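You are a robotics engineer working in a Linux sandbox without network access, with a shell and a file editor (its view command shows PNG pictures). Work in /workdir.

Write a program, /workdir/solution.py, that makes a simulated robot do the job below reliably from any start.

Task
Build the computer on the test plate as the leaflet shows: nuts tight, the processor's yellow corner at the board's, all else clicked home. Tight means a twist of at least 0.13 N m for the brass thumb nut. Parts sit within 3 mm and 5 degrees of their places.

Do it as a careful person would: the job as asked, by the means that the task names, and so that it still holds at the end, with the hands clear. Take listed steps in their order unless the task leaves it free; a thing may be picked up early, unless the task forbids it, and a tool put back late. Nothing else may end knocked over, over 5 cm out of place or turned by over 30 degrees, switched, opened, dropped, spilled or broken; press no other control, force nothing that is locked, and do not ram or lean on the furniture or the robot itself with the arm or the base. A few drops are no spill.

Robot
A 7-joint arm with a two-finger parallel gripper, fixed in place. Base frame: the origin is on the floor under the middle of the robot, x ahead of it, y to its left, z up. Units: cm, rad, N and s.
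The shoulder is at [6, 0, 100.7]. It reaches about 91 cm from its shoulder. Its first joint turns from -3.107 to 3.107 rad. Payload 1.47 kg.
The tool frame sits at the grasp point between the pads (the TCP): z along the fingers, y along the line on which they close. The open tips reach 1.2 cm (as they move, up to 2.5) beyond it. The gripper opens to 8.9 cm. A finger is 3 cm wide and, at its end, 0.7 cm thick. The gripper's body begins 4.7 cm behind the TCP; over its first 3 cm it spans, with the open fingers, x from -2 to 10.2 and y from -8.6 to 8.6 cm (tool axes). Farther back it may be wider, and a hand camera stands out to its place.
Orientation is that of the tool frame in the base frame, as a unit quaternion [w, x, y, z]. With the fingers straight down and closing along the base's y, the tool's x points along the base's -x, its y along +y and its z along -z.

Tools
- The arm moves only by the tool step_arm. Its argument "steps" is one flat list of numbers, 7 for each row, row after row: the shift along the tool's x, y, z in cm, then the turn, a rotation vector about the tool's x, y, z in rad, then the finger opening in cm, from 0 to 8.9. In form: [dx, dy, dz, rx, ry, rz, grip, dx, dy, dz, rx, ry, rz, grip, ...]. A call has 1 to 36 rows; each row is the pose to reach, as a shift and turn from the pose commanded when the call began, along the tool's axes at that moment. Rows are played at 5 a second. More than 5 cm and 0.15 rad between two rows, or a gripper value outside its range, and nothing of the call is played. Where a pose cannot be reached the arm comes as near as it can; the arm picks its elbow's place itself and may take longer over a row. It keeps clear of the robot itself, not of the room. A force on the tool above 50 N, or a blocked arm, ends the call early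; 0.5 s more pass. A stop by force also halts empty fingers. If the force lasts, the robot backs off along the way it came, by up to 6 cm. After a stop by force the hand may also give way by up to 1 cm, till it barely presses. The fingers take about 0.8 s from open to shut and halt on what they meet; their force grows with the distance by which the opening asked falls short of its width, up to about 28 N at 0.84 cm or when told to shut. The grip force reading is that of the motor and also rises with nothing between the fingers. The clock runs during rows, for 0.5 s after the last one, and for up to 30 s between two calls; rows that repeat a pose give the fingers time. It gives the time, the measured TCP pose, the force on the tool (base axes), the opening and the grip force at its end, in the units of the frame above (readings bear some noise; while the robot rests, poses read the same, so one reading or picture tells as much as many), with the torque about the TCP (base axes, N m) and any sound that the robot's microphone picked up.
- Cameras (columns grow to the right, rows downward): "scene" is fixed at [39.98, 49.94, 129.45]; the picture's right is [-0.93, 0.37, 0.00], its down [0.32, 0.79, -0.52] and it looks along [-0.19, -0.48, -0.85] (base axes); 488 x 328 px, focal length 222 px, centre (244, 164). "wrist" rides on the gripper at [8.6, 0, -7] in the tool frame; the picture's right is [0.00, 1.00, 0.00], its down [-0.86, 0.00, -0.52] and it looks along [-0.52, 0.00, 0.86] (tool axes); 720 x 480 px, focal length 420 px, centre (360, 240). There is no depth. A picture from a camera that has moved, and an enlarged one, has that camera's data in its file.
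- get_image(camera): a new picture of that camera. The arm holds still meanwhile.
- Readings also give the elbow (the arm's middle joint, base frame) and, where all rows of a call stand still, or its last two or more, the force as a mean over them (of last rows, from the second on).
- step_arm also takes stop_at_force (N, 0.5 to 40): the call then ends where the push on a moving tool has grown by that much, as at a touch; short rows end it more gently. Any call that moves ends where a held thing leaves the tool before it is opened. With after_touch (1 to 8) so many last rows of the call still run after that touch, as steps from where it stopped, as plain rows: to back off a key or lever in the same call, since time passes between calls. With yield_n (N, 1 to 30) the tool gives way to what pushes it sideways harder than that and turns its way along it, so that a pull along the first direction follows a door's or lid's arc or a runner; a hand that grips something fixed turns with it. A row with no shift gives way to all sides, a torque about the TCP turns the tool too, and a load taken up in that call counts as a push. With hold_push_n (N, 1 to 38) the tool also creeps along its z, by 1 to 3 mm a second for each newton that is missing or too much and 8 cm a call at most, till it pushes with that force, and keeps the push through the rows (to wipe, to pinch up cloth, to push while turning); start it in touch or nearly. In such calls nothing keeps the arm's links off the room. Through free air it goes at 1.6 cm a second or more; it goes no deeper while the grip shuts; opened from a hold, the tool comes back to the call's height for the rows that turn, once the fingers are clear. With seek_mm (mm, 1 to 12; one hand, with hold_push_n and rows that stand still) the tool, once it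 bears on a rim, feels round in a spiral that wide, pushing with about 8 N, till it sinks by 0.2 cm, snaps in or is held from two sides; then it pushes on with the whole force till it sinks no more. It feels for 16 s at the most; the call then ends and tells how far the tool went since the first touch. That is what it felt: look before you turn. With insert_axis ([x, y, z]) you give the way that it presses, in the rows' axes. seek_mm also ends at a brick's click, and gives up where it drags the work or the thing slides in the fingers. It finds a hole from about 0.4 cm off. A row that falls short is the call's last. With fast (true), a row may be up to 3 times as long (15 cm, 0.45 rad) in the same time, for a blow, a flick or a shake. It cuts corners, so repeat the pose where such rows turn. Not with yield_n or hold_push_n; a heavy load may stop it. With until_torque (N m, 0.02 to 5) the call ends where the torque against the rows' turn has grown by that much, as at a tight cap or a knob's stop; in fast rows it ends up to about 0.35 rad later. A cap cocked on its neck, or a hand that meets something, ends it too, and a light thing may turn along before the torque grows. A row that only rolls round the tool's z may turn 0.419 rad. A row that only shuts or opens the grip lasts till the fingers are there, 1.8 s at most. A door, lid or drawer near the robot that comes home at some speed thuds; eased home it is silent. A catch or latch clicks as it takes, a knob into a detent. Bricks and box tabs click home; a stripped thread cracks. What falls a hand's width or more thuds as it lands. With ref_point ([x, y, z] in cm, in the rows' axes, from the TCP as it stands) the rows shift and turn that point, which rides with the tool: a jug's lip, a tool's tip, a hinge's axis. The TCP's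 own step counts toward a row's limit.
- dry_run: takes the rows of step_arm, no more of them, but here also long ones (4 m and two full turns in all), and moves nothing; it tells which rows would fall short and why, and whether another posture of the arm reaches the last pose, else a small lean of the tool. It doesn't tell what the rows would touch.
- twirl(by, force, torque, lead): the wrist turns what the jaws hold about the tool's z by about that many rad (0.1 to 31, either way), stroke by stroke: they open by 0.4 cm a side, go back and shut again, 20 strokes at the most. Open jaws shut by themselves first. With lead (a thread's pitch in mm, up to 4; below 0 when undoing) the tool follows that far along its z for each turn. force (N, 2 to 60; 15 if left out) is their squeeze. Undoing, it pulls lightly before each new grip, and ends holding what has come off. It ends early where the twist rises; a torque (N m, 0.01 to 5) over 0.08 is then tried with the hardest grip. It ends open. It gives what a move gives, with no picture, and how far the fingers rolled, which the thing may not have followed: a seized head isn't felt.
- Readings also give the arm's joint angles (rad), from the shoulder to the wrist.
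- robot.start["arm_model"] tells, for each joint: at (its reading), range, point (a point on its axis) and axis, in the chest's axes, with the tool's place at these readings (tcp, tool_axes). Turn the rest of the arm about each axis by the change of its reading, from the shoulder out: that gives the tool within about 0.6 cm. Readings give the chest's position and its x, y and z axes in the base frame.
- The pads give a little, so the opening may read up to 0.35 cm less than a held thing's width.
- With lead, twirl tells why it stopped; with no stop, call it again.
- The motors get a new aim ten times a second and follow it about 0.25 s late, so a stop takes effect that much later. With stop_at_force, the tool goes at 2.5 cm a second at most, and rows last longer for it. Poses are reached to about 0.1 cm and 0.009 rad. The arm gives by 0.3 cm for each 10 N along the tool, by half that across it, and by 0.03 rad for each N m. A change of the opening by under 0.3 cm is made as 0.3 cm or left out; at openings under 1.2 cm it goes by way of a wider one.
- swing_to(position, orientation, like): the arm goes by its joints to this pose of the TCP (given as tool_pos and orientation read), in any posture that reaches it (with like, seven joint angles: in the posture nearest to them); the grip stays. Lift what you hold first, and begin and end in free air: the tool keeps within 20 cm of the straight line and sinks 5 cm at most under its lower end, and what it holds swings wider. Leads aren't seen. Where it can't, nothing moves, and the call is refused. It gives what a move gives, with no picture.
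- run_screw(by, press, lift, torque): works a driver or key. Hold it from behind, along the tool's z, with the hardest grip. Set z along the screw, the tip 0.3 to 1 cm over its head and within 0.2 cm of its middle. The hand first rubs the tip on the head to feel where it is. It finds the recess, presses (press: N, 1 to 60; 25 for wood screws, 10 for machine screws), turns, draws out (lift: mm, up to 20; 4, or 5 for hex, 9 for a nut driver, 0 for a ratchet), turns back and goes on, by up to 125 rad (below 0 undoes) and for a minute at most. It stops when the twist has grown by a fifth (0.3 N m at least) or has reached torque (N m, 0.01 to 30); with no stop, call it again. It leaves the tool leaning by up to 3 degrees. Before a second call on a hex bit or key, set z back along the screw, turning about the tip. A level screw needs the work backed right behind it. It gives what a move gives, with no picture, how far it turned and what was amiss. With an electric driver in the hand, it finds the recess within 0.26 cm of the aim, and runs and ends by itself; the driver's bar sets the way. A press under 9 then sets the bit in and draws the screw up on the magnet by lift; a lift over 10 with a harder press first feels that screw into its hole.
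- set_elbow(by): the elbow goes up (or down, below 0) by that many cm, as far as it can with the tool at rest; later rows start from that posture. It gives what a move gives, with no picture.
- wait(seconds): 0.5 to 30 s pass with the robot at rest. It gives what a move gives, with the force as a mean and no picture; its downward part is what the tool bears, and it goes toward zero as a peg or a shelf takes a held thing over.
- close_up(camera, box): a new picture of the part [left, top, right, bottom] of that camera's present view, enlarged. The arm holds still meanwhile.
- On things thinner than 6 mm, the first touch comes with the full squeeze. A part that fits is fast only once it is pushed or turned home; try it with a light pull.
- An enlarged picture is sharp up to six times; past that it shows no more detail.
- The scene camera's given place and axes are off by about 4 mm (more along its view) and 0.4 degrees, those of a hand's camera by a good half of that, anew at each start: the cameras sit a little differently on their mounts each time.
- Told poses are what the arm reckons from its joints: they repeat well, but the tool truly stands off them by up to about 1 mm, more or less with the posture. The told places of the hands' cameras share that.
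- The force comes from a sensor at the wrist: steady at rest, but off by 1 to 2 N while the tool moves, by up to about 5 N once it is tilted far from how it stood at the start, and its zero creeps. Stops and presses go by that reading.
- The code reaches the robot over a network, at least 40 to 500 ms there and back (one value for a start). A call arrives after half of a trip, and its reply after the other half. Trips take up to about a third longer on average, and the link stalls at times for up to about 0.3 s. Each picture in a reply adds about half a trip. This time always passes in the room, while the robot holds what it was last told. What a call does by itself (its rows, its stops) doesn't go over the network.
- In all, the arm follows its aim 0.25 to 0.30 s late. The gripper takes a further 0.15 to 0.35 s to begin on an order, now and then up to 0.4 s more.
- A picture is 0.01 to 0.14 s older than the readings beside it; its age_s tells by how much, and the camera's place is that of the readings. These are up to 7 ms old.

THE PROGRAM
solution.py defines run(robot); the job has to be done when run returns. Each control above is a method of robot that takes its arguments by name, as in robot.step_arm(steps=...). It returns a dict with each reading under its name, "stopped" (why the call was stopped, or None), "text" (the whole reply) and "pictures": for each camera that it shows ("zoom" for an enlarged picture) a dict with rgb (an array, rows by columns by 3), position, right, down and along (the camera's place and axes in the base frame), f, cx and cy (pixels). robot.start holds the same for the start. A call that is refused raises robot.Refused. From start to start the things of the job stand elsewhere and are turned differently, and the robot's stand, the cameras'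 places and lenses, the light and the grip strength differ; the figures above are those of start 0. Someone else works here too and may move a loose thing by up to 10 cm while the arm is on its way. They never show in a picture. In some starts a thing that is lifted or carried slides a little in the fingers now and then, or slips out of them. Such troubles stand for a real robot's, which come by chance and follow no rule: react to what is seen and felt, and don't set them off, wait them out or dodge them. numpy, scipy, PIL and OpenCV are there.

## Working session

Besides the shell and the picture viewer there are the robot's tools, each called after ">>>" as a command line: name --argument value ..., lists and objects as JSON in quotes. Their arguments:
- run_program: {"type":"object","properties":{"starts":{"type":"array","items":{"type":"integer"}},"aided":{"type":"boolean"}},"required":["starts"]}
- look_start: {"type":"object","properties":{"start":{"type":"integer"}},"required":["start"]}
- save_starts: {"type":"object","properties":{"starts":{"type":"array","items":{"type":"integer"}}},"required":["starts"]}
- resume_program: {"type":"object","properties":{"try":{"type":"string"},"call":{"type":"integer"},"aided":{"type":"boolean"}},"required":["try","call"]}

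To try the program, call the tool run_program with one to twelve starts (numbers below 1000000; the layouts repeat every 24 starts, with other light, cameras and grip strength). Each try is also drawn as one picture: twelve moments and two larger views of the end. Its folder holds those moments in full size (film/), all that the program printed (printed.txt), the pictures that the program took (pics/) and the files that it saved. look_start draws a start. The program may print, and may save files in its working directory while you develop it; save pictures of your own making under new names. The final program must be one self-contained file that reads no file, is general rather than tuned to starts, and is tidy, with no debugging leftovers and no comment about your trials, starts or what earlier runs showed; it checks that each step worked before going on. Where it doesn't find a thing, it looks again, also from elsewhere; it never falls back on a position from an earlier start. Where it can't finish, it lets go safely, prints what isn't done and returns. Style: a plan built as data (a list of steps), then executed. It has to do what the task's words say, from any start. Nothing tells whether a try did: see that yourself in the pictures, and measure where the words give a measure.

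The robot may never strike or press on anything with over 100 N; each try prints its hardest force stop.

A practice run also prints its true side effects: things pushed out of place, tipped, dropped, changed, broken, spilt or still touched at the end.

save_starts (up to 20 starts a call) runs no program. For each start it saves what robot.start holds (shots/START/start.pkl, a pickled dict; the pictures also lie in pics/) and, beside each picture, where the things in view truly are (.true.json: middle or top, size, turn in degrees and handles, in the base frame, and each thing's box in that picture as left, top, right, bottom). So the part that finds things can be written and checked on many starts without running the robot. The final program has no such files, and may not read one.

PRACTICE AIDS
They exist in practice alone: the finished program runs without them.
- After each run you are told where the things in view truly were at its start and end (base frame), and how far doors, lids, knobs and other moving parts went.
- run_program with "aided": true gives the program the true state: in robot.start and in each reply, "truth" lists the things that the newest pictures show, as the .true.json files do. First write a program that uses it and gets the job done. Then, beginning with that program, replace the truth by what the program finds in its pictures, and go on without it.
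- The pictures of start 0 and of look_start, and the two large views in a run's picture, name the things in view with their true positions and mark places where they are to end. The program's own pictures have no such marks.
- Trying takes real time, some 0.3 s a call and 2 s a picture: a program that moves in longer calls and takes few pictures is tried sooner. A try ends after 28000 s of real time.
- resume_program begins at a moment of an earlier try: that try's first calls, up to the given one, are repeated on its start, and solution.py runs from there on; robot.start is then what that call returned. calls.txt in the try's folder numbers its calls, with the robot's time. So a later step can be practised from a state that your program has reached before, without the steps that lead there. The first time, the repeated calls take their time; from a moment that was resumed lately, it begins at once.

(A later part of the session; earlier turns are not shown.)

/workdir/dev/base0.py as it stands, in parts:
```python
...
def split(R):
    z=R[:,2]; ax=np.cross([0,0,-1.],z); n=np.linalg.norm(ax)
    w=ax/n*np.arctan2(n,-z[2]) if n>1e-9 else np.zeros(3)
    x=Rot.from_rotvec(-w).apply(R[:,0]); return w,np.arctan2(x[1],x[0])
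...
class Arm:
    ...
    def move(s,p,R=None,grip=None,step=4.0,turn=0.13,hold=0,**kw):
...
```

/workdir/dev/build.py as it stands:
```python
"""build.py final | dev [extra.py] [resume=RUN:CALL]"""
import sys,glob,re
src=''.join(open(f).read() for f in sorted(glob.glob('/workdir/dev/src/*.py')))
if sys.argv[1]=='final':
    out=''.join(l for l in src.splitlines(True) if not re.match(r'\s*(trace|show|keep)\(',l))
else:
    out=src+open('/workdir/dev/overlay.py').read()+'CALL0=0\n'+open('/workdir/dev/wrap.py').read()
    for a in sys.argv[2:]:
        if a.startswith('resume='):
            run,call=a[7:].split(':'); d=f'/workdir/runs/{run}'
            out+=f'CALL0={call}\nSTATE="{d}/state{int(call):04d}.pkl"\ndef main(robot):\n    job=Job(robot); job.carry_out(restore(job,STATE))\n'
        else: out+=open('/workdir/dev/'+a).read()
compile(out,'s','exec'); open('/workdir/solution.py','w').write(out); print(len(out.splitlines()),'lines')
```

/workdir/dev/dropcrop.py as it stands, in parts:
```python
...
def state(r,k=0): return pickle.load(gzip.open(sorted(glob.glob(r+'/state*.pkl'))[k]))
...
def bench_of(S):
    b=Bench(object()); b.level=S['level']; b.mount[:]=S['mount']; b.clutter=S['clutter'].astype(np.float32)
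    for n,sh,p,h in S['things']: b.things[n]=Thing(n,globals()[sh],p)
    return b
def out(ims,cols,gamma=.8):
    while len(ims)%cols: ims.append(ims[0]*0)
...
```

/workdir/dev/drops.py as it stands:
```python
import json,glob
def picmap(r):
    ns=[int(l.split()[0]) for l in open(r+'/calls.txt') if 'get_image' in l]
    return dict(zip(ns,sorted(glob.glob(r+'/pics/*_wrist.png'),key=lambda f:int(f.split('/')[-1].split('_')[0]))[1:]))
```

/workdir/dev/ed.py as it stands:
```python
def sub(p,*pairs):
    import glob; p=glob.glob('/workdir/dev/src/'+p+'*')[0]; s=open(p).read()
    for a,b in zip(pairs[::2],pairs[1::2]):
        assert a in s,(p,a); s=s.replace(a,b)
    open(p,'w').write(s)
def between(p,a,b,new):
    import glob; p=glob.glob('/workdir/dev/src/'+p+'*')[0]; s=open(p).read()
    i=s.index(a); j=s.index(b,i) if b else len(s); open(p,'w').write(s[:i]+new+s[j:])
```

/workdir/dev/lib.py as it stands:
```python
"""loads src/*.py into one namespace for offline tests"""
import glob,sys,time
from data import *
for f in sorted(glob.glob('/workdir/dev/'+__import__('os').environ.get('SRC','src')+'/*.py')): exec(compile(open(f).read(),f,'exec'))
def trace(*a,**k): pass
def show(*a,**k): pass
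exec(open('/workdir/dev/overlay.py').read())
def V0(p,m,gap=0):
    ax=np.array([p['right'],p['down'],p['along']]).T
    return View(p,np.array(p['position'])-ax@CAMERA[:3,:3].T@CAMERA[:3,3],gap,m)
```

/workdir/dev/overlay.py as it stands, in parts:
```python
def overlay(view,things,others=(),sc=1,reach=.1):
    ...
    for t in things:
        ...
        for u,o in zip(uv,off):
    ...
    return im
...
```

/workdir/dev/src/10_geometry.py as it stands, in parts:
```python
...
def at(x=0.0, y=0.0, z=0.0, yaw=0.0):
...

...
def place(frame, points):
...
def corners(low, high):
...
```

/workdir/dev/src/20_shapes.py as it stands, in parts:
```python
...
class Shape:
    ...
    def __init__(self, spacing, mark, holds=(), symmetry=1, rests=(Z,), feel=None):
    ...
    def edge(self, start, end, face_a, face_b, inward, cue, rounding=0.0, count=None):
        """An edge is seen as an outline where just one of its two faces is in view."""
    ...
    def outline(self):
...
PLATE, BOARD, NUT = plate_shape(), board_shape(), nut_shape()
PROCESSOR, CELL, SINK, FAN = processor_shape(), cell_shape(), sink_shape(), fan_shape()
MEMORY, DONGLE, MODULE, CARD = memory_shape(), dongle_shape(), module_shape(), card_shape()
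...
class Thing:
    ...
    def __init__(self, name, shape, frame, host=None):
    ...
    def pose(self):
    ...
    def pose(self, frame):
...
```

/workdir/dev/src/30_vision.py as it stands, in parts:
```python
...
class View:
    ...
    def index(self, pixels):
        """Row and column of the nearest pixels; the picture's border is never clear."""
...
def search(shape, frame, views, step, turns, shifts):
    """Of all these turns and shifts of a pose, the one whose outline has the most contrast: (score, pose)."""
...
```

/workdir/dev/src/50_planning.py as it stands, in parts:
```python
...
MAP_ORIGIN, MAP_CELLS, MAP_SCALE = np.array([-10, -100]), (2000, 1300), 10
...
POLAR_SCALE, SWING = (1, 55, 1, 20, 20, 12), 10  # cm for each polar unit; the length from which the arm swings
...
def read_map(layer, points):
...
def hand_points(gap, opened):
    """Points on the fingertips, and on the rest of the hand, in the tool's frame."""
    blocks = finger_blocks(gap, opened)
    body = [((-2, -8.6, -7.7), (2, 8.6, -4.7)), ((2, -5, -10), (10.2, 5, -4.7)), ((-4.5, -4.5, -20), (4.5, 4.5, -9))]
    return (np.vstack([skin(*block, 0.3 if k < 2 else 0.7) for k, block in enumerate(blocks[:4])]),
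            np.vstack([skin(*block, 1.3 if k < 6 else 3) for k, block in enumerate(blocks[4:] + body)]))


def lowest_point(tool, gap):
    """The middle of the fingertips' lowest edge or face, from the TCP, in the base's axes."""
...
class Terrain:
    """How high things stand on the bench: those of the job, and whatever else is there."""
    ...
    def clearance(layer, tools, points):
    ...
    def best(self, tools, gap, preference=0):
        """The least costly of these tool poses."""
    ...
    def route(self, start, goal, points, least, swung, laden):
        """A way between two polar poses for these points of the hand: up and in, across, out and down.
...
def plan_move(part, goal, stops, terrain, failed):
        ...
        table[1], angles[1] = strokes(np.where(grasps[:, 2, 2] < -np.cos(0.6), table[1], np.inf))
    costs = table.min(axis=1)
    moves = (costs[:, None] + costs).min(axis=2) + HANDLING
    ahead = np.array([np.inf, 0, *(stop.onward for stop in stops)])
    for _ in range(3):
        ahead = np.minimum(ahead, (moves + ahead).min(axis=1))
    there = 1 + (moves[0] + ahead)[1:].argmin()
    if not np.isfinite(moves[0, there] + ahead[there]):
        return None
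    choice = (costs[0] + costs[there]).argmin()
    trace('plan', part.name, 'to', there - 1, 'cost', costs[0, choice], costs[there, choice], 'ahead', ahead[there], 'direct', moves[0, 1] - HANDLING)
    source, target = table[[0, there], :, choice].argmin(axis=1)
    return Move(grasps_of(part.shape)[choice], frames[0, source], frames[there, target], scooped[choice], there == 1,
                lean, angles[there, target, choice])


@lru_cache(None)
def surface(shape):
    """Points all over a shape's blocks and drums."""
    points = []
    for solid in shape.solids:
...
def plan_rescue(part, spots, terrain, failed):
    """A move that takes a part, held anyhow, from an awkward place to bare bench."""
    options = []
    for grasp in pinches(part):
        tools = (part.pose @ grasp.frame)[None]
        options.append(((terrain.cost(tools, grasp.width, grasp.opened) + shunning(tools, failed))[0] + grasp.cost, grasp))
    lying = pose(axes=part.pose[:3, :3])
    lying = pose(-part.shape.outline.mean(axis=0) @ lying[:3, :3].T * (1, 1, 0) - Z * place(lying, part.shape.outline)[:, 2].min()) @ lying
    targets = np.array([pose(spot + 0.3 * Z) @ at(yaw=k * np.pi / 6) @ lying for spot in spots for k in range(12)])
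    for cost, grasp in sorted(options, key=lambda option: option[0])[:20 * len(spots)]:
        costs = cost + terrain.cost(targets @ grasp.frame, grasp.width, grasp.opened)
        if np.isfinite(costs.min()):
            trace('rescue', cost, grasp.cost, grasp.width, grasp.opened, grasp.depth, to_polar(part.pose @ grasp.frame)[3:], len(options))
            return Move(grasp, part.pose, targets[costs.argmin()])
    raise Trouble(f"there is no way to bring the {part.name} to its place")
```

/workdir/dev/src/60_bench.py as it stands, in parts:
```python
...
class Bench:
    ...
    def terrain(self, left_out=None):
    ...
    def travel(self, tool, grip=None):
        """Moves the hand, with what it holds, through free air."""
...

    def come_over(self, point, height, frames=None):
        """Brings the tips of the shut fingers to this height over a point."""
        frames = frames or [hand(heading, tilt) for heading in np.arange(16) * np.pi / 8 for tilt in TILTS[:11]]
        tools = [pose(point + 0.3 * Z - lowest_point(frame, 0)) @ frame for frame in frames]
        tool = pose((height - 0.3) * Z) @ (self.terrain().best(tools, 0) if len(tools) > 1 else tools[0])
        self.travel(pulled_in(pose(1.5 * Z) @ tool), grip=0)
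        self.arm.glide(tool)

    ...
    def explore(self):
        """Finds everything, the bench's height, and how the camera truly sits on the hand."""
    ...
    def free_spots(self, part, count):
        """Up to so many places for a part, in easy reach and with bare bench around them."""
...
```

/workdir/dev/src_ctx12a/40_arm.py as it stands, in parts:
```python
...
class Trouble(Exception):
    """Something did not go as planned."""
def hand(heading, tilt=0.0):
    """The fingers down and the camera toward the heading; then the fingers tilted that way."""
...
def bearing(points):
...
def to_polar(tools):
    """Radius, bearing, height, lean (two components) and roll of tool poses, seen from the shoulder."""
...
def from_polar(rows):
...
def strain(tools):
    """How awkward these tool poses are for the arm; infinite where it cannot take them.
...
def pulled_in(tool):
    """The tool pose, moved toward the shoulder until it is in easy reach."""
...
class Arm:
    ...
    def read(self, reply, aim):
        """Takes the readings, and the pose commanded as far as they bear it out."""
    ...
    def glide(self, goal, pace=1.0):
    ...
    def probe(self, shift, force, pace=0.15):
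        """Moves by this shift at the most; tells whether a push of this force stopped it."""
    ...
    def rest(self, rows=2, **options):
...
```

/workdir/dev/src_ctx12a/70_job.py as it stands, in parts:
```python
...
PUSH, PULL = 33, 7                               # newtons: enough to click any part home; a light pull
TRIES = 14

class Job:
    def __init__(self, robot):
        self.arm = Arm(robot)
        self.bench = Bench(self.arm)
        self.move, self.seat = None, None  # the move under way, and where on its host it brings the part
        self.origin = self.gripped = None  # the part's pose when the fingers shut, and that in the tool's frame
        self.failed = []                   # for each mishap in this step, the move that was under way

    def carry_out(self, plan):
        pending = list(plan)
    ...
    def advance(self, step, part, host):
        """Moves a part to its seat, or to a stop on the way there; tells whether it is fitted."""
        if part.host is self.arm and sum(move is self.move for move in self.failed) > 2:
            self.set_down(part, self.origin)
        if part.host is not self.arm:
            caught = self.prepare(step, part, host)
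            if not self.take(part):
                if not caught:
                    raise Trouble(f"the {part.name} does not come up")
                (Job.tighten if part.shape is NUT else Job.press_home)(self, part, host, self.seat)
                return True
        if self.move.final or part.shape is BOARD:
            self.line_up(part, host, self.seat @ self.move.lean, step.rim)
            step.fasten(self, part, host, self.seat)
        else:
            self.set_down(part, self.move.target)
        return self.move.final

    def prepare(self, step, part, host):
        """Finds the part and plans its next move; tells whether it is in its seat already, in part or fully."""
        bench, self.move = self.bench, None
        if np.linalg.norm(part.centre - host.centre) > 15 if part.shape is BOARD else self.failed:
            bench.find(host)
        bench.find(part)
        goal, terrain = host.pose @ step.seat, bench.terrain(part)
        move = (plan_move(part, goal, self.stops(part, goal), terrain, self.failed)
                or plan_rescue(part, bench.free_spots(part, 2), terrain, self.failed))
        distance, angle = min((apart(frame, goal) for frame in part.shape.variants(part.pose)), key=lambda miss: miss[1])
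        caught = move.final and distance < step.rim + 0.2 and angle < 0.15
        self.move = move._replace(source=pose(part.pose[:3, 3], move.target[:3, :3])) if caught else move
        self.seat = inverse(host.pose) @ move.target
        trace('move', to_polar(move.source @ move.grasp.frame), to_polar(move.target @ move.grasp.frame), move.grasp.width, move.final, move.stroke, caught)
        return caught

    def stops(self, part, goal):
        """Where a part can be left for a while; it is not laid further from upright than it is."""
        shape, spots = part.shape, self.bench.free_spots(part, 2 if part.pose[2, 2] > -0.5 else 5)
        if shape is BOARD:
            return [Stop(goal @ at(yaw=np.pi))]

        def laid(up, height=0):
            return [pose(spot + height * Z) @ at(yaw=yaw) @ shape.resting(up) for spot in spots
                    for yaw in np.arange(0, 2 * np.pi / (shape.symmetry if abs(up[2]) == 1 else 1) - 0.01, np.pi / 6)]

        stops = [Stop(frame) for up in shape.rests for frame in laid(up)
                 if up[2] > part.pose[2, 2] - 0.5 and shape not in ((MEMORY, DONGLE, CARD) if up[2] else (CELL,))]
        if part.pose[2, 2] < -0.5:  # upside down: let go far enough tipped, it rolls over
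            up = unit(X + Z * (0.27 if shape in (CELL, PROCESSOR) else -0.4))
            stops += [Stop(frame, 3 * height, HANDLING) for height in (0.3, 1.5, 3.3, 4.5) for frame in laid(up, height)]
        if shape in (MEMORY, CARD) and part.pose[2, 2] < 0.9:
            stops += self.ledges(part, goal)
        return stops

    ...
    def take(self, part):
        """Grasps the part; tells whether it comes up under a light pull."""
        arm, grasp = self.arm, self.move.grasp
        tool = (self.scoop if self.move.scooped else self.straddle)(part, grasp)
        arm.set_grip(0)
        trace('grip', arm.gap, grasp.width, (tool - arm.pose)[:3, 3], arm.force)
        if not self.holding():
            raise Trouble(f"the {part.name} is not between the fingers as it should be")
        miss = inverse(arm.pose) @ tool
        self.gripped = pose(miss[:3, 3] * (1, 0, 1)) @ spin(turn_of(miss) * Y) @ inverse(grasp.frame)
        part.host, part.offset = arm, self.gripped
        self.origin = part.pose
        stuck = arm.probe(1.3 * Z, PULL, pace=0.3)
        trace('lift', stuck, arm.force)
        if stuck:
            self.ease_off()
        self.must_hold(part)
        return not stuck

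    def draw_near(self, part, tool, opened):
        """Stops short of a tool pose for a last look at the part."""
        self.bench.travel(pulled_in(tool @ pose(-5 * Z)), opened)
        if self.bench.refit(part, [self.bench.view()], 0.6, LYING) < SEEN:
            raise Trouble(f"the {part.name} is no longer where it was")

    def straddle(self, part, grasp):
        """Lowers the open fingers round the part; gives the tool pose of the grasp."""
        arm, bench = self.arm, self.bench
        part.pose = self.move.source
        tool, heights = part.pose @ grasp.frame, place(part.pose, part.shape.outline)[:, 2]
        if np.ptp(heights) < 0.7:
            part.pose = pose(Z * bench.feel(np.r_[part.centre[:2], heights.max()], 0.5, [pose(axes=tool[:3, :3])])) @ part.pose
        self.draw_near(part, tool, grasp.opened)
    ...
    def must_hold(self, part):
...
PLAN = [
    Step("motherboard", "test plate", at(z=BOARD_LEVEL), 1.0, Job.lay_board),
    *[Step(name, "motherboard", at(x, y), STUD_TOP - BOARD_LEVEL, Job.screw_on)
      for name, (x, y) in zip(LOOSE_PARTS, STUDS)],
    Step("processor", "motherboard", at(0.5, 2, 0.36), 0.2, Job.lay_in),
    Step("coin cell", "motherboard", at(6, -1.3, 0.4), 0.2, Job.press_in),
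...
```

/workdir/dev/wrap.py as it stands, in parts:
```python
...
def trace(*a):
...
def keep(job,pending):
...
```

View /workdir/view/a.png

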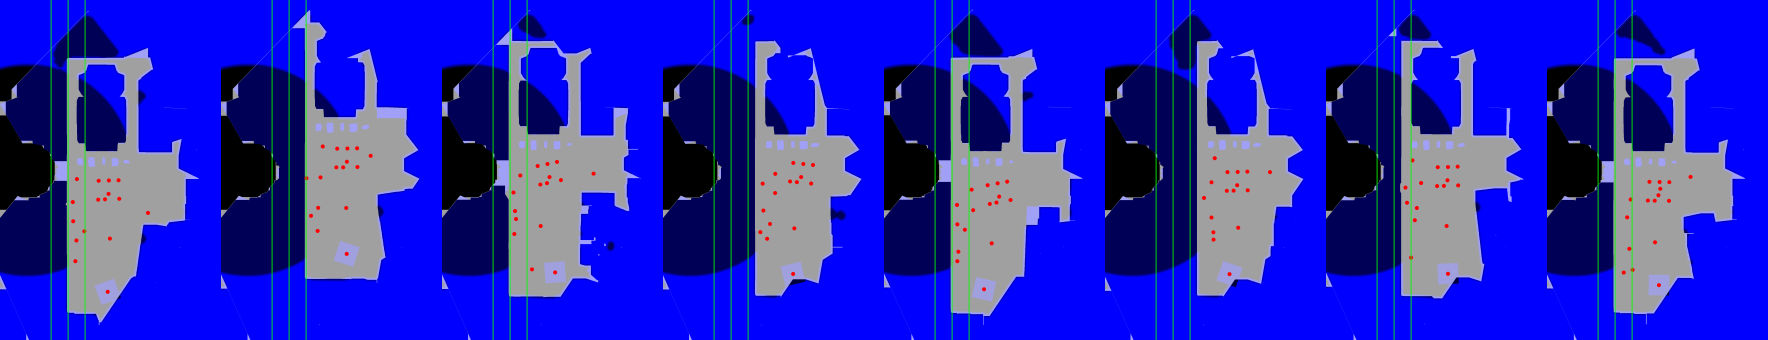

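```bash
cd /workdir/dev; cat > t_route2.py <<'E'
from dropcrop import *
import re,lib
tot=[]
for r in sorted(f for k in sys.argv[1:] for f in glob.glob(f'/workdir/runs/{k}_*')):
    k=-1; out=[]
    for l in open(r+'/log.txt'):
        if '] STATE' in l: k+=1
        m=re.search(r'\] plan (.*) to',l)
        if m: name=m[1]
        m=re.search(r'\] move \[(.*?)\] \[(.*?)\] (\S+)',l)
        if not m: continue
        S=state(r,k); b=bench_of(S); b.ground=np.unpackbits(S['ground']).reshape(MAP_CELLS)>0
        part=b.things[name]; T=b.terrain(part); s,g=(np.array(m[i].split(),float) for i in (1,2)); s[2]+=1.3; g[2]+=2.8
        g=to_polar(pulled_in(from_polar(g[None])[0])); w=round(float(m[3]),1)
        tips,body=hand_points(w,w); drop={CARD:3.5,MEMORY:1.7,MODULE:2,DONGLE:2.5,SINK:1.5,NUT:.8,FAN:.5}.get(part.shape,.2); h=part.shape.radius*.8
        pts=np.vstack([tips[::7],body[::2],corners((-h,-1,2),(h,1,2.5+drop))])
        swung=np.linalg.norm(((g-s)*POLAR_SCALE)[[0,1,5]])>SWING
        way=np.vstack(T.route(s,g,pts,0,swung,True)); P=from_polar(way)[:,:3,3]
        room=read_map(cv2.distanceTransform(np.uint8(b.ground),cv2.DIST_L2,3)/10,P); top=P[:,2].max()-b.level
        tall=(read_map(T.wide,P)>b.level+3.6).sum()
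        tot.append([len(P),(room<.1).sum(),(room<3).sum(),top,tall])
        if top>16 or (room<1).sum(): out.append(f'{name.split()[-1][:4]}:h{top:.0f} off{(room<.1).sum()}/{len(P)}')
    print(r[-3:],*out,flush=True)
tot=np.array(tot); print('rows,off,near,top,tall',tot.mean(0).round(2))
E
python3 t_route2.py 056 | cut -c1-250
```

```text
135 moth:h16 off0/47 proc:h19 off0/56 proc:h24 off0/59 modu:h19 off0/82 modu:h30 off0/63
136 nut:h16 off0/45 modu:h22 off0/47 modu:h30 off0/71
137 fan:h19 off0/50 modu:h15 off14/73 modu:h19 off4/67
138 moth:h24 off0/52 modu:h17 off0/40 card:h19 off0/61
140 modu:h24 off0/65
141 nut:h16 off0/35 modu:h19 off0/63 modu:h16 off0/32 card:h19 off0/59
142 moth:h16 off0/42 modu:h30 off0/62 card:h19 off0/57
143 cell:h16 off0/46 dong:h19 off0/72 modu:h30 off0/72 modu:h19 off0/48 modu:h16 off0/33
rows,off,near,top,tall [44.22  0.14  0.74 14.09  3.71]
```

```bash
cd /workdir/dev; python3 - <<'E'
from ed import sub,between
sub('50','''    def __init__(self, things, level, clutter):
''','''    def __init__(self, things, level, clutter, ground):
''','''np.ones((4 * MAP_SCALE, 4 * MAP_SCALE), np.uint8))
''','''np.ones((4 * MAP_SCALE, 4 * MAP_SCALE), np.uint8))
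        inland = cv2.distanceTransform(np.uint8(ground), cv2.DIST_L2, 3) / MAP_SCALE
        self.hazard = 8 * (self.wide > level + 3.6) + 4 * np.maximum(7 - inland, 0)  # for what falls there
''','''        A laden hand would rather go round tall things than over them."""
        options = []
        for height, radius, upright in product((0, 7, 8.5, 10, 12, 15, 19, 24, 30), (np.inf, 66, 58, 50, 46, 42, 36), (1, 0.4, 0)):
''','''        A laden hand keeps low, away from the bench's edge, and would rather go round tall things than over them."""
        options, rings = [], [(0, outer) for outer in (np.inf, 66, 58, 50, 46, 42, 36)] + [(44, 50), (50, 58), (58, 66)]
        for height, ring, upright in product((0, 7, 8.5, 10, 12, 15, 19, 24, 30), rings, (1, 0.4, 0)):
''','''np.r_[min(end[0], radius), end[1]''','''np.r_[np.clip(end[0], *ring), end[1]''',
'''                         + 8 * laden * (read_map(self.wide, tools[:, :3, 3]) > self.level + 3.6).sum())
''','''                         + laden * (read_map(self.hazard, tools[:, :3, 3])
                                    + 0.4 * np.maximum(rows[:, 2] - self.level - 11, 0)).sum())
''')
sub('60','Terrain(standing, self.level, self.clutter)','Terrain(standing, self.level, self.clutter, self.ground)')
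E
time python3 t_route2.py 056 | cut -c1-250
```

```text
135 proc:h19 off0/56 modu:h19 off0/61
136 modu:h19 off0/57
137
138
140 modu:h19 off0/54
141
142
143 modu:h16 off0/32
rows,off,near,top,tall [41.07  0.    0.06 12.05  4.98]
real	1m31.734s
user	1m29.351s
sys	0m0.851s
```

```bash
cd /workdir/dev; python3 - <<'E'
s=open('t_route2.py').read()
s=s.replace("way=np.vstack(T.route(s,g,pts,0,swung,True));","W=T.route(s,g,pts,0,swung,True); way=np.vstack(W); ca=T.clearance(T.wide if swung else T.cruise,from_polar(W[1]),pts).min(); cl=T.clearance(np.maximum(T.fat,T.clutter),from_polar(way[3:-3]),pts).min(initial=9); bad=np.isinf(strain(from_polar(way))).sum();")
s=s.replace("if top>16 or (room<1).sum(): out.append(f'{name.split()[-1][:4]}:h{top:.0f} off{(room<.1).sum()}/{len(P)}')","if ca<1.2 or cl<.7 or bad: out.append(f'{name.split()[-1][:4]}:h{top:.0f} a{ca:.1f} c{cl:.1f} b{bad}')")
open('t_route3.py','w').write(s)
E
(python3 t_route3.py 056 | cut -c1-250 > /tmp/a0 & SRC=src_ctx12a python3 t_route3.py 056 | cut -c1-250 > /tmp/a1; wait); cat /tmp/a0 /tmp/a1
```

```text
135 moth:h13 a0.9 c2.0 b0 proc:h19 a5.3 c4.3 b1 sink:h12 a3.7 c0.7 b0 modu:h12 a3.4 c0.5 b0 modu:h15 a0.5 c3.2 b0
136 modu:h12 a3.5 c0.6 b0 modu:h19 a2.6 c3.2 b3
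137
138 moth:h12 a0.3 c-3.4 b0 modu:h12 a0.7 c3.5 b0
140 modu:h19 a1.5 c1.7 b2
141 modu:h12 a0.6 c3.2 b0
142 modu:h15 a0.8 c2.9 b0
143 dong:h12 a2.6 c-0.2 b0 modu:h10 a2.6 c3.2 b2
rows,off,near,top,tall [41.07  0.    0.06 12.05  4.98]
135 proc:h19 a5.3 c4.3 b11
136
137
138 moth:h24 a12.3 c-3.2 b0
140
141
142
143 modu:h30 a21.3 c3.3 b4
rows,off,near,top,tall [44.22  0.14  0.74 14.09  3.71]
```

```bash
cd /workdir/dev; python3 - <<'E'
from ed import sub,between
sub('50','cost += (3 * (np.maximum(2.5','cost += (7 * (np.maximum(2.5','+ 20 * np.isinf(strain(tools))','+ 40 * np.isinf(strain(tools))')
E
(python3 t_route3.py 056 | cut -c1-250 > /tmp/a0 & python3 t_route2.py 056 054 | cut -c1-250 > /tmp/a1; wait); cat /tmp/a0 /tmp/a1
```

```text
135 proc:h19 a5.3 c4.3 b1 sink:h12 a3.7 c0.7 b0 modu:h12 a3.4 c0.5 b0 modu:h15 a0.5 c3.2 b0
136 modu:h12 a3.5 c0.6 b0 modu:h19 a2.6 c3.2 b3
137
138 moth:h15 a3.3 c-3.2 b0 modu:h12 a0.7 c3.5 b0
140 modu:h19 a1.5 c1.7 b2
141
142 modu:h19 a5.7 c3.3 b1
143 modu:h10 a2.6 c3.2 b2
rows,off,near,top,tall [41.62  0.    0.07 12.42  5.03]
120
121
122 modu:h19 off0/50 modu:h19 off0/48
123 modu:h19 off0/50
124 moth:h24 off0/54
125 modu:h19 off0/66
132
139 modu:h19 off0/50 card:h19 off0/48 card:h19 off0/48
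135 moth:h16 off0/47 proc:h19 off0/56 modu:h19 off0/61
136 modu:h19 off0/57
137
138
140 modu:h19 off0/54
141
142 modu:h19 off0/49
143 modu:h16 off0/32
rows,off,near,top,tall [41.66  0.    0.14 12.44  5.33]
```

```bash
cd /workdir/dev; cat > x_cam.py <<'E'
def main(robot):
    job=Job(robot); b=job.bench; arm=job.arm; b.explore(); keep(job,PLAN)
    T=b.terrain(); best=[]
    for x in range(40,70,2):
        for y in range(-10,60,2):
            p=np.array([x,y,b.level]); f=hand(bearing(p),-.9)
            pts=place(pose(p+8*Z)@f,corners((-2,-7,-9),(11,7,2.5)))
            pts=np.vstack([pts,(pts+pts.mean(0))/2,pts.mean(0)])
            tool=pose(p+7*Z)@f
            if read_map(T.fat,pts).max()<b.level+.05 and read_map(T.clutter,pts).max()<b.level+.05 and np.isfinite(strain(tool)): best.append((strain(tool),x,y))
    trace(sorted(best)[:3]); p=np.array([*min(best)[1:],b.level])
    for deg in (45,50,55,60):
        f=hand(bearing(p),-np.radians(deg)); c=place(f,(10.2,0,-4.7))[2]
        tool=pose(p+(1-c)*Z)@f; b.travel(tool,0)
        hit=arm.probe(-6*Z,2.5,pace=.15); arm.rest()
        trace('CAM',deg,hit,'tcp',arm.pose[2,3]-b.level,'corner',place(arm.pose,(10.2,0,-4.7))[2]-b.level,'tip',arm.pose[2,3]+lowest_point(arm.pose,0)[2]-b.level,arm.force,arm.torque)
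        arm.glide(pose(5*Z)@arm.aim)
E
python3 build.py dev x_cam.py
```

```text
2087 lines
```

>>> run_program --starts '[137,142]' --aided true

```text
start 137: the program ran to its end; ended at 130 s after 62 calls; force stops 0; side effects: none; picture: runs/058_start137/film.png
truly, at the start (base frame, cm): test plate middle [47.9, 32.9, 75.5], turned -96.0 degrees; motherboard middle [56.4, 60.0, 78.1], turned -94.0 degrees; processor middle [46.2, -2.4, 76.0], turned -102.0 degrees; brass thumb nut middle [42.9, 58.3, 75.0], turned -164.0 degrees; brass thumb nut middle [32.5, 37.5, 75.0], turned 146.0 degrees; brass thumb nut middle [33.6, 28.7, 75.0], turned -176.0 degrees; brass thumb nut middle [32.9, 24.0, 75.0], turned -143.0 degrees; heat sink middle [32.0, 13.2, 75.5], turned -122.0 degrees; processor fan middle [79.1, 2.0, 74.7], turned 124.0 degrees; red memory module middle [47.8, 8.5, 76.4], turned -102.0 degrees; red memory module middle [51.7, 7.6, 76.4], turned -102.0 degrees; yellow power module middle [37.6, 2.4, 74.6], turned 155.0 degrees; purple licence dongle middle [57.6, -4.9, 76.9], turned -102.0 degrees; blue graphics card middle [59.5, 6.0, 77.7], turned 168.0 degrees
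truly, at the end (base frame, cm): test plate middle [47.9, 32.9, 75.5], turned -96.0 degrees; motherboard middle [56.4, 60.0, 78.1], turned -94.0 degrees; processor middle [46.2, -2.4, 76.0], turned -102.0 degrees; brass thumb nut middle [33.6, 28.7, 75.0], turned -176.0 degrees; brass thumb nut middle [32.9, 24.0, 75.0], turned -143.0 degrees; heat sink middle [32.0, 13.2, 75.5], turned -122.0 degrees; processor fan middle [79.1, 2.0, 74.7], turned 124.0 degrees; red memory module middle [47.8, 8.5, 76.4], turned -102.0 degrees; red memory module middle [51.7, 7.6, 76.4], turned -102.0 degrees; yellow power module middle [37.6, 2.4, 74.6], turned 155.0 degrees; blue graphics card middle [59.5, 6.0, 77.7], turned 168.0 degrees; parts holder middle [53.2, 4.1, 75.3], turned -102.0 degrees; relay middle [37.1, -14.9, 75.1], turned -87.0 degrees; fuse pack middle [43.8, -14.7, 74.9], turned -94.0 degrees; sensor pack middle [50.5, -14.7, 75.1], turned -88.0 degrees; bulb pack middle [57.2, -14.7, 75.0], turned -92.0 degrees
truly, parts that move: spares box right front ear turns from 90 (shut) to 0 (open) degrees: -0 at the start, -0 to -0 on the way, -0 at the end; spares box inner wall turns from 90 (shut) to 0 (open) degrees: 0 at the start, 0 to 0 on the way, 0 at the end
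Traceback (most recent call last):
  File "solution.py", line 2067, in run
    try: main(PX)
         ~~~~^^^^
  File "solution.py", line 2081, in main
    trace(sorted(best)[:3]); p=np.array([*min(best)[1:],b.level])
                                          ~~~^^^^^^
ValueError: min() iterable argument is empty

end 129.9

start 142: the program ran to its end; ended at 106 s after 58 calls; force stops 0; side effects: none; picture: runs/058_start142/film.png
truly, at the start (base frame, cm): test plate middle [61.0, 32.9, 75.5], turned -98.0 degrees; motherboard middle [61.8, 60.9, 78.1], turned -92.0 degrees; processor middle [55.7, -1.7, 76.0], turned -92.0 degrees; brass thumb nut middle [40.1, 51.5, 75.0], turned -26.0 degrees; brass thumb nut middle [42.3, 29.4, 75.0], turned 47.0 degrees; brass thumb nut middle [37.7, 19.2, 75.0], turned 97.0 degrees; brass thumb nut middle [43.5, 22.2, 75.0], turned 143.0 degrees; coin cell middle [61.7, -1.9, 76.0], turned -92.0 degrees; heat sink middle [45.9, 7.6, 75.5], turned 173.0 degrees; processor fan middle [36.8, 10.3, 74.7], turned 0.0 degrees; red memory module middle [55.3, 9.3, 76.4], turned -92.0 degrees; red memory module middle [59.3, 9.2, 76.4], turned -92.0 degrees; yellow power module middle [41.0, -7.5, 74.6], turned 97.0 degrees; purple licence dongle middle [67.4, -2.0, 76.9], turned -92.0 degrees; blue graphics card middle [67.3, 9.0, 77.7], turned 178.0 degrees; parts holder middle [61.4, 6.0, 75.3], turned -92.0 degrees
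truly, at the end (base frame, cm): test plate middle [61.0, 32.9, 75.5], turned -98.0 degrees; motherboard middle [61.8, 60.9, 78.1], turned -92.0 degrees; processor middle [55.7, -1.7, 76.0], turned -92.0 degrees; coin cell middle [61.7, -1.9, 76.0], turned -92.0 degrees; heat sink middle [45.9, 7.6, 75.5], turned 173.0 degrees; processor fan middle [36.8, 10.3, 74.7], turned 0.0 degrees; red memory module middle [55.3, 9.3, 76.4], turned -92.0 degrees; red memory module middle [59.3, 9.2, 76.4], turned -92.0 degrees; yellow power module middle [41.0, -7.5, 74.6], turned 97.0 degrees; purple licence dongle middle [67.4, -2.0, 76.9], turned -92.0 degrees; blue graphics card middle [67.3, 9.0, 77.7], turned 178.0 degrees; parts holder middle [61.4, 6.0, 75.3], turned -92.0 degrees; bulb pack middle [62.2, -14.7, 75.0], turned -92.0 degrees; sensor pack middle [55.5, -14.7, 75.1], turned -88.0 degrees; encoder middle [68.9, -14.7, 75.2], turned -85.0 degrees; fuse pack middle [48.8, -14.7, 74.9], turned -94.0 degrees
truly, parts that move: spares box right front ear turns from 90 (shut) to 0 (open) degrees: -0 at the start, -0 to -0 on the way, -0 at the end; spares box inner wall turns from 90 (shut) to 0 (open) degrees: 0 at the start, 0 to 0 on the way, 0 at the end
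Traceback (most recent call last):
  File "solution.py", line 2067, in run
    try: main(PX)
         ~~~~^^^^
  File "solution.py", line 2081, in main
    trace(sorted(best)[:3]); p=np.array([*min(best)[1:],b.level])
                                          ~~~^^^^^^
ValueError: min() iterable argument is empty

end 105.2
```

```bash
cd /workdir/dev; grep -hE "CAM|Error|!" ../runs/058_*/log.txt | cut -c1-200
```

```text
ValueError: min() iterable argument is empty
ValueError: min() iterable argument is empty
```

```bash
cd /workdir/dev; python3 - <<'E'
from ed import sub,between
sub('50','''    body = [((-2, -8.6, -7.7), (2, 8.6, -4.7)), ((2, -5, -10), (10.2, 5, -4.7)), ((-4.5, -4.5, -20), (4.5, 4.5, -9))]
''','''    body = [((-2, -8.6, -7.7), (2, 8.6, -4.7)), ((2, -5, -10), (8.6, 5, -4.7)), ((8.6, -5, -10), (10.2, 5, -6.3)),
            ((-4.5, -4.5, -20), (4.5, 4.5, -9))]
''','1.3 if k < 6 else 3','1.3 if k < 7 else 3',
'''    """A move that takes a part, held anyhow, from an awkward place to bare bench."""''','''    """A move, if there is one, that takes a part, held anyhow, from an awkward place to bare bench."""''',
'''    lying = pose(axes=part.pose[:3, :3])
    lying = pose(-part.shape.outline.mean(axis=0) @ lying[:3, :3].T * (1, 1, 0) - Z * place(lying, part.shape.outline)[:, 2].min()) @ lying
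''','''    points = place(part.pose, part.shape.outline)
    lying = pose(-np.r_[points.mean(axis=0)[:2], points[:, 2].min()]) @ part.pose
''','''    raise Trouble(f"there is no way to bring the {part.name} to its place")
''','''    return None


def way_out(points, terrain):
    """The short level shift that takes these points of a part furthest clear of things and of the bench's edge."""
    def hindrance(shift):
        swept = points + np.linspace(0.25, 1, 4)[:, None, None] * shift
        return (np.maximum(read_map(terrain.fine, swept) - swept[..., 2], 0).mean()
                + 0.02 * (read_map(terrain.wide, swept[-1]) + read_map(terrain.hazard, swept[-1]) / 4).mean())

    return min((place(at(yaw=k * np.pi / 8), 4 * X) for k in range(16)), key=hindrance)
''')
sub('60','''    def come_over(self, point, height, frames=None):''','''    def come_over(self, point, height, frames=None, thing=None):''',
'''"""Brings the tips of the shut fingers to this height over a point."""''','''"""Brings the tips of the shut fingers to this height over a point, which may be on a thing."""''',
'(self.terrain().best(tools, 0) if len','(self.terrain(thing).best(tools, 0) if len')
sub('70','TRIES = 14','TRIES = 20','for height in (0.3, 1.5, 3.3, 4.5)','for height in (0.7, 1.5, 2.5, 4)',
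'''        self.failed = []                   # for each mishap in this step, the move that was under way
''','''        self.failed = []                   # for each mishap in this step, the move that was under way
        self.misses = 0                    # how many grasps in a row have missed
''','''            caught = self.prepare(step, part, host)
''','''            caught = self.prepare(step, part, host)
            if self.move is None:
                self.drag(part)
                return False
''','''                or plan_rescue(part, bench.free_spots(part, 2), terrain, self.failed))
''','''                or plan_rescue(part, bench.free_spots(part, 2), terrain, self.failed))
        if move is None or self.misses > 3:
            return False
''','''        tool = (self.scoop if self.move.scooped else self.straddle)(part, grasp)
''','''        self.misses += 1
        tool = (self.scoop if self.move.scooped else self.straddle)(part, grasp)
''','''        self.must_hold(part)
        return not stuck
''','''        self.must_hold(part)
        self.misses = 0
        return not stuck

    def drag(self, part):
        """Draws a part that cannot be grasped where it lies toward open room, under the fingertips."""
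        arm, points = self.arm, place(part.pose, surface(part.shape))
        middle = points[np.linalg.norm((points - points.mean(axis=0))[:, :2], axis=1) < 0.4]
        shift, self.misses = way_out(points[::7], self.bench.terrain(part)), 0
        self.bench.come_over(middle[middle[:, 2].argmax()], 1, thing=part)
        if arm.probe(-2.5 * Z, 5):
            arm.probe(shift, 10, pace=0.4)
        trace('DRAGGED', shift, arm.stopped, arm.force)
        arm.glide(pose(2 * Z) @ arm.aim)
        self.bench.fallen[part.name] = [part.pose]
''')
E
cat > ds2.py <<'E'
import re,glob,sys,collections
tot=collections.defaultdict(lambda:[0,0])
for r in sorted(glob.glob(f'/workdir/runs/{sys.argv[1]}_*')):
    steps=[]; cur=None
    for l in open(r+'/log.txt'):
        if '] STATE' in l: cur=dict(n=l.split()[0][1:],ev=[],name='?',ok=None); steps.append(cur)
        if cur is None: continue
        m=re.search(r'\] plan (.*) to (\d+)',l)
        if m: cur['name']=m[1]
        m=re.search(r'see FOUND (.*) \(.* t(.*)\).*true-est=\[(.*)\].*tilt=(.*)',l)
        if m:
            e=max(abs(float(x)) for x in m[3].split()); cur['ev'].append(f"[{float(m[2]):.0f}/{m[4]}"+(f' e{e:.1f}' if e>.35 else '')+']')
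        elif 'see FOUND' in l: cur['ev'].append('[t'+l.split(' t')[-1].split('.')[0]+'/?]')
        if 'TROUBLE' in l:
            k=[v for k,v in {'DROPPED':'D','left the tool':'slip','slipped out':'slip','between the fingers':'miss','met something':'met','not found':'NF','no way':'NOWAY','no longer':'gone','did not go':'nogo','did not click':'noclick','not in its place':'notin','stud':'stud','touched nothing':'nothing','does not come':'stuck','fell short':'short','force':'FORCE'}.items() if k in l]
            cur['ev'].append(k[0] if k else l[l.index('TROUBLE'):][:70].strip())
        if '] rescue' in l: cur['ev'].append('R')
        if 'DRAGGED' in l: cur['ev'].append('DRAG')
        if 'GAVE UP' in l: cur['ok']=False
        if 'Error' in l: cur['ev'].append(l.strip()[:100]); cur['ok']=False
    for s in steps:
        if s['ev']: t=tot[s['name'].split()[-1] if 'memory' not in s['name'] else 'ram']; t[1]+=1; t[0]+=s['ok'] is None
        if s['ok'] is False or len(s['ev'])>int(sys.argv[2]): print(r[-3:],s['n'],s['name'][:10],'FAIL' if s['ok'] is False else 'ok',' '.join(s['ev'])[:260])
print(dict(tot))
E
python3 ds2.py 055 99 | tail -1; sed -i 's/^SEED=0/SEED=1/' x_drop.py; python3 build.py dev x_drop.py
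```

```text
{'nut': [5, 7], 'processor': [5, 7], 'cell': [4, 7], 'sink': [7, 7], 'fan': [7, 7], 'ram': [3, 13], 'dongle': [4, 7], 'module': [6, 7], 'card': [2, 7], '?': [0, 1], 'motherboard': [0, 1]}
2131 lines
```

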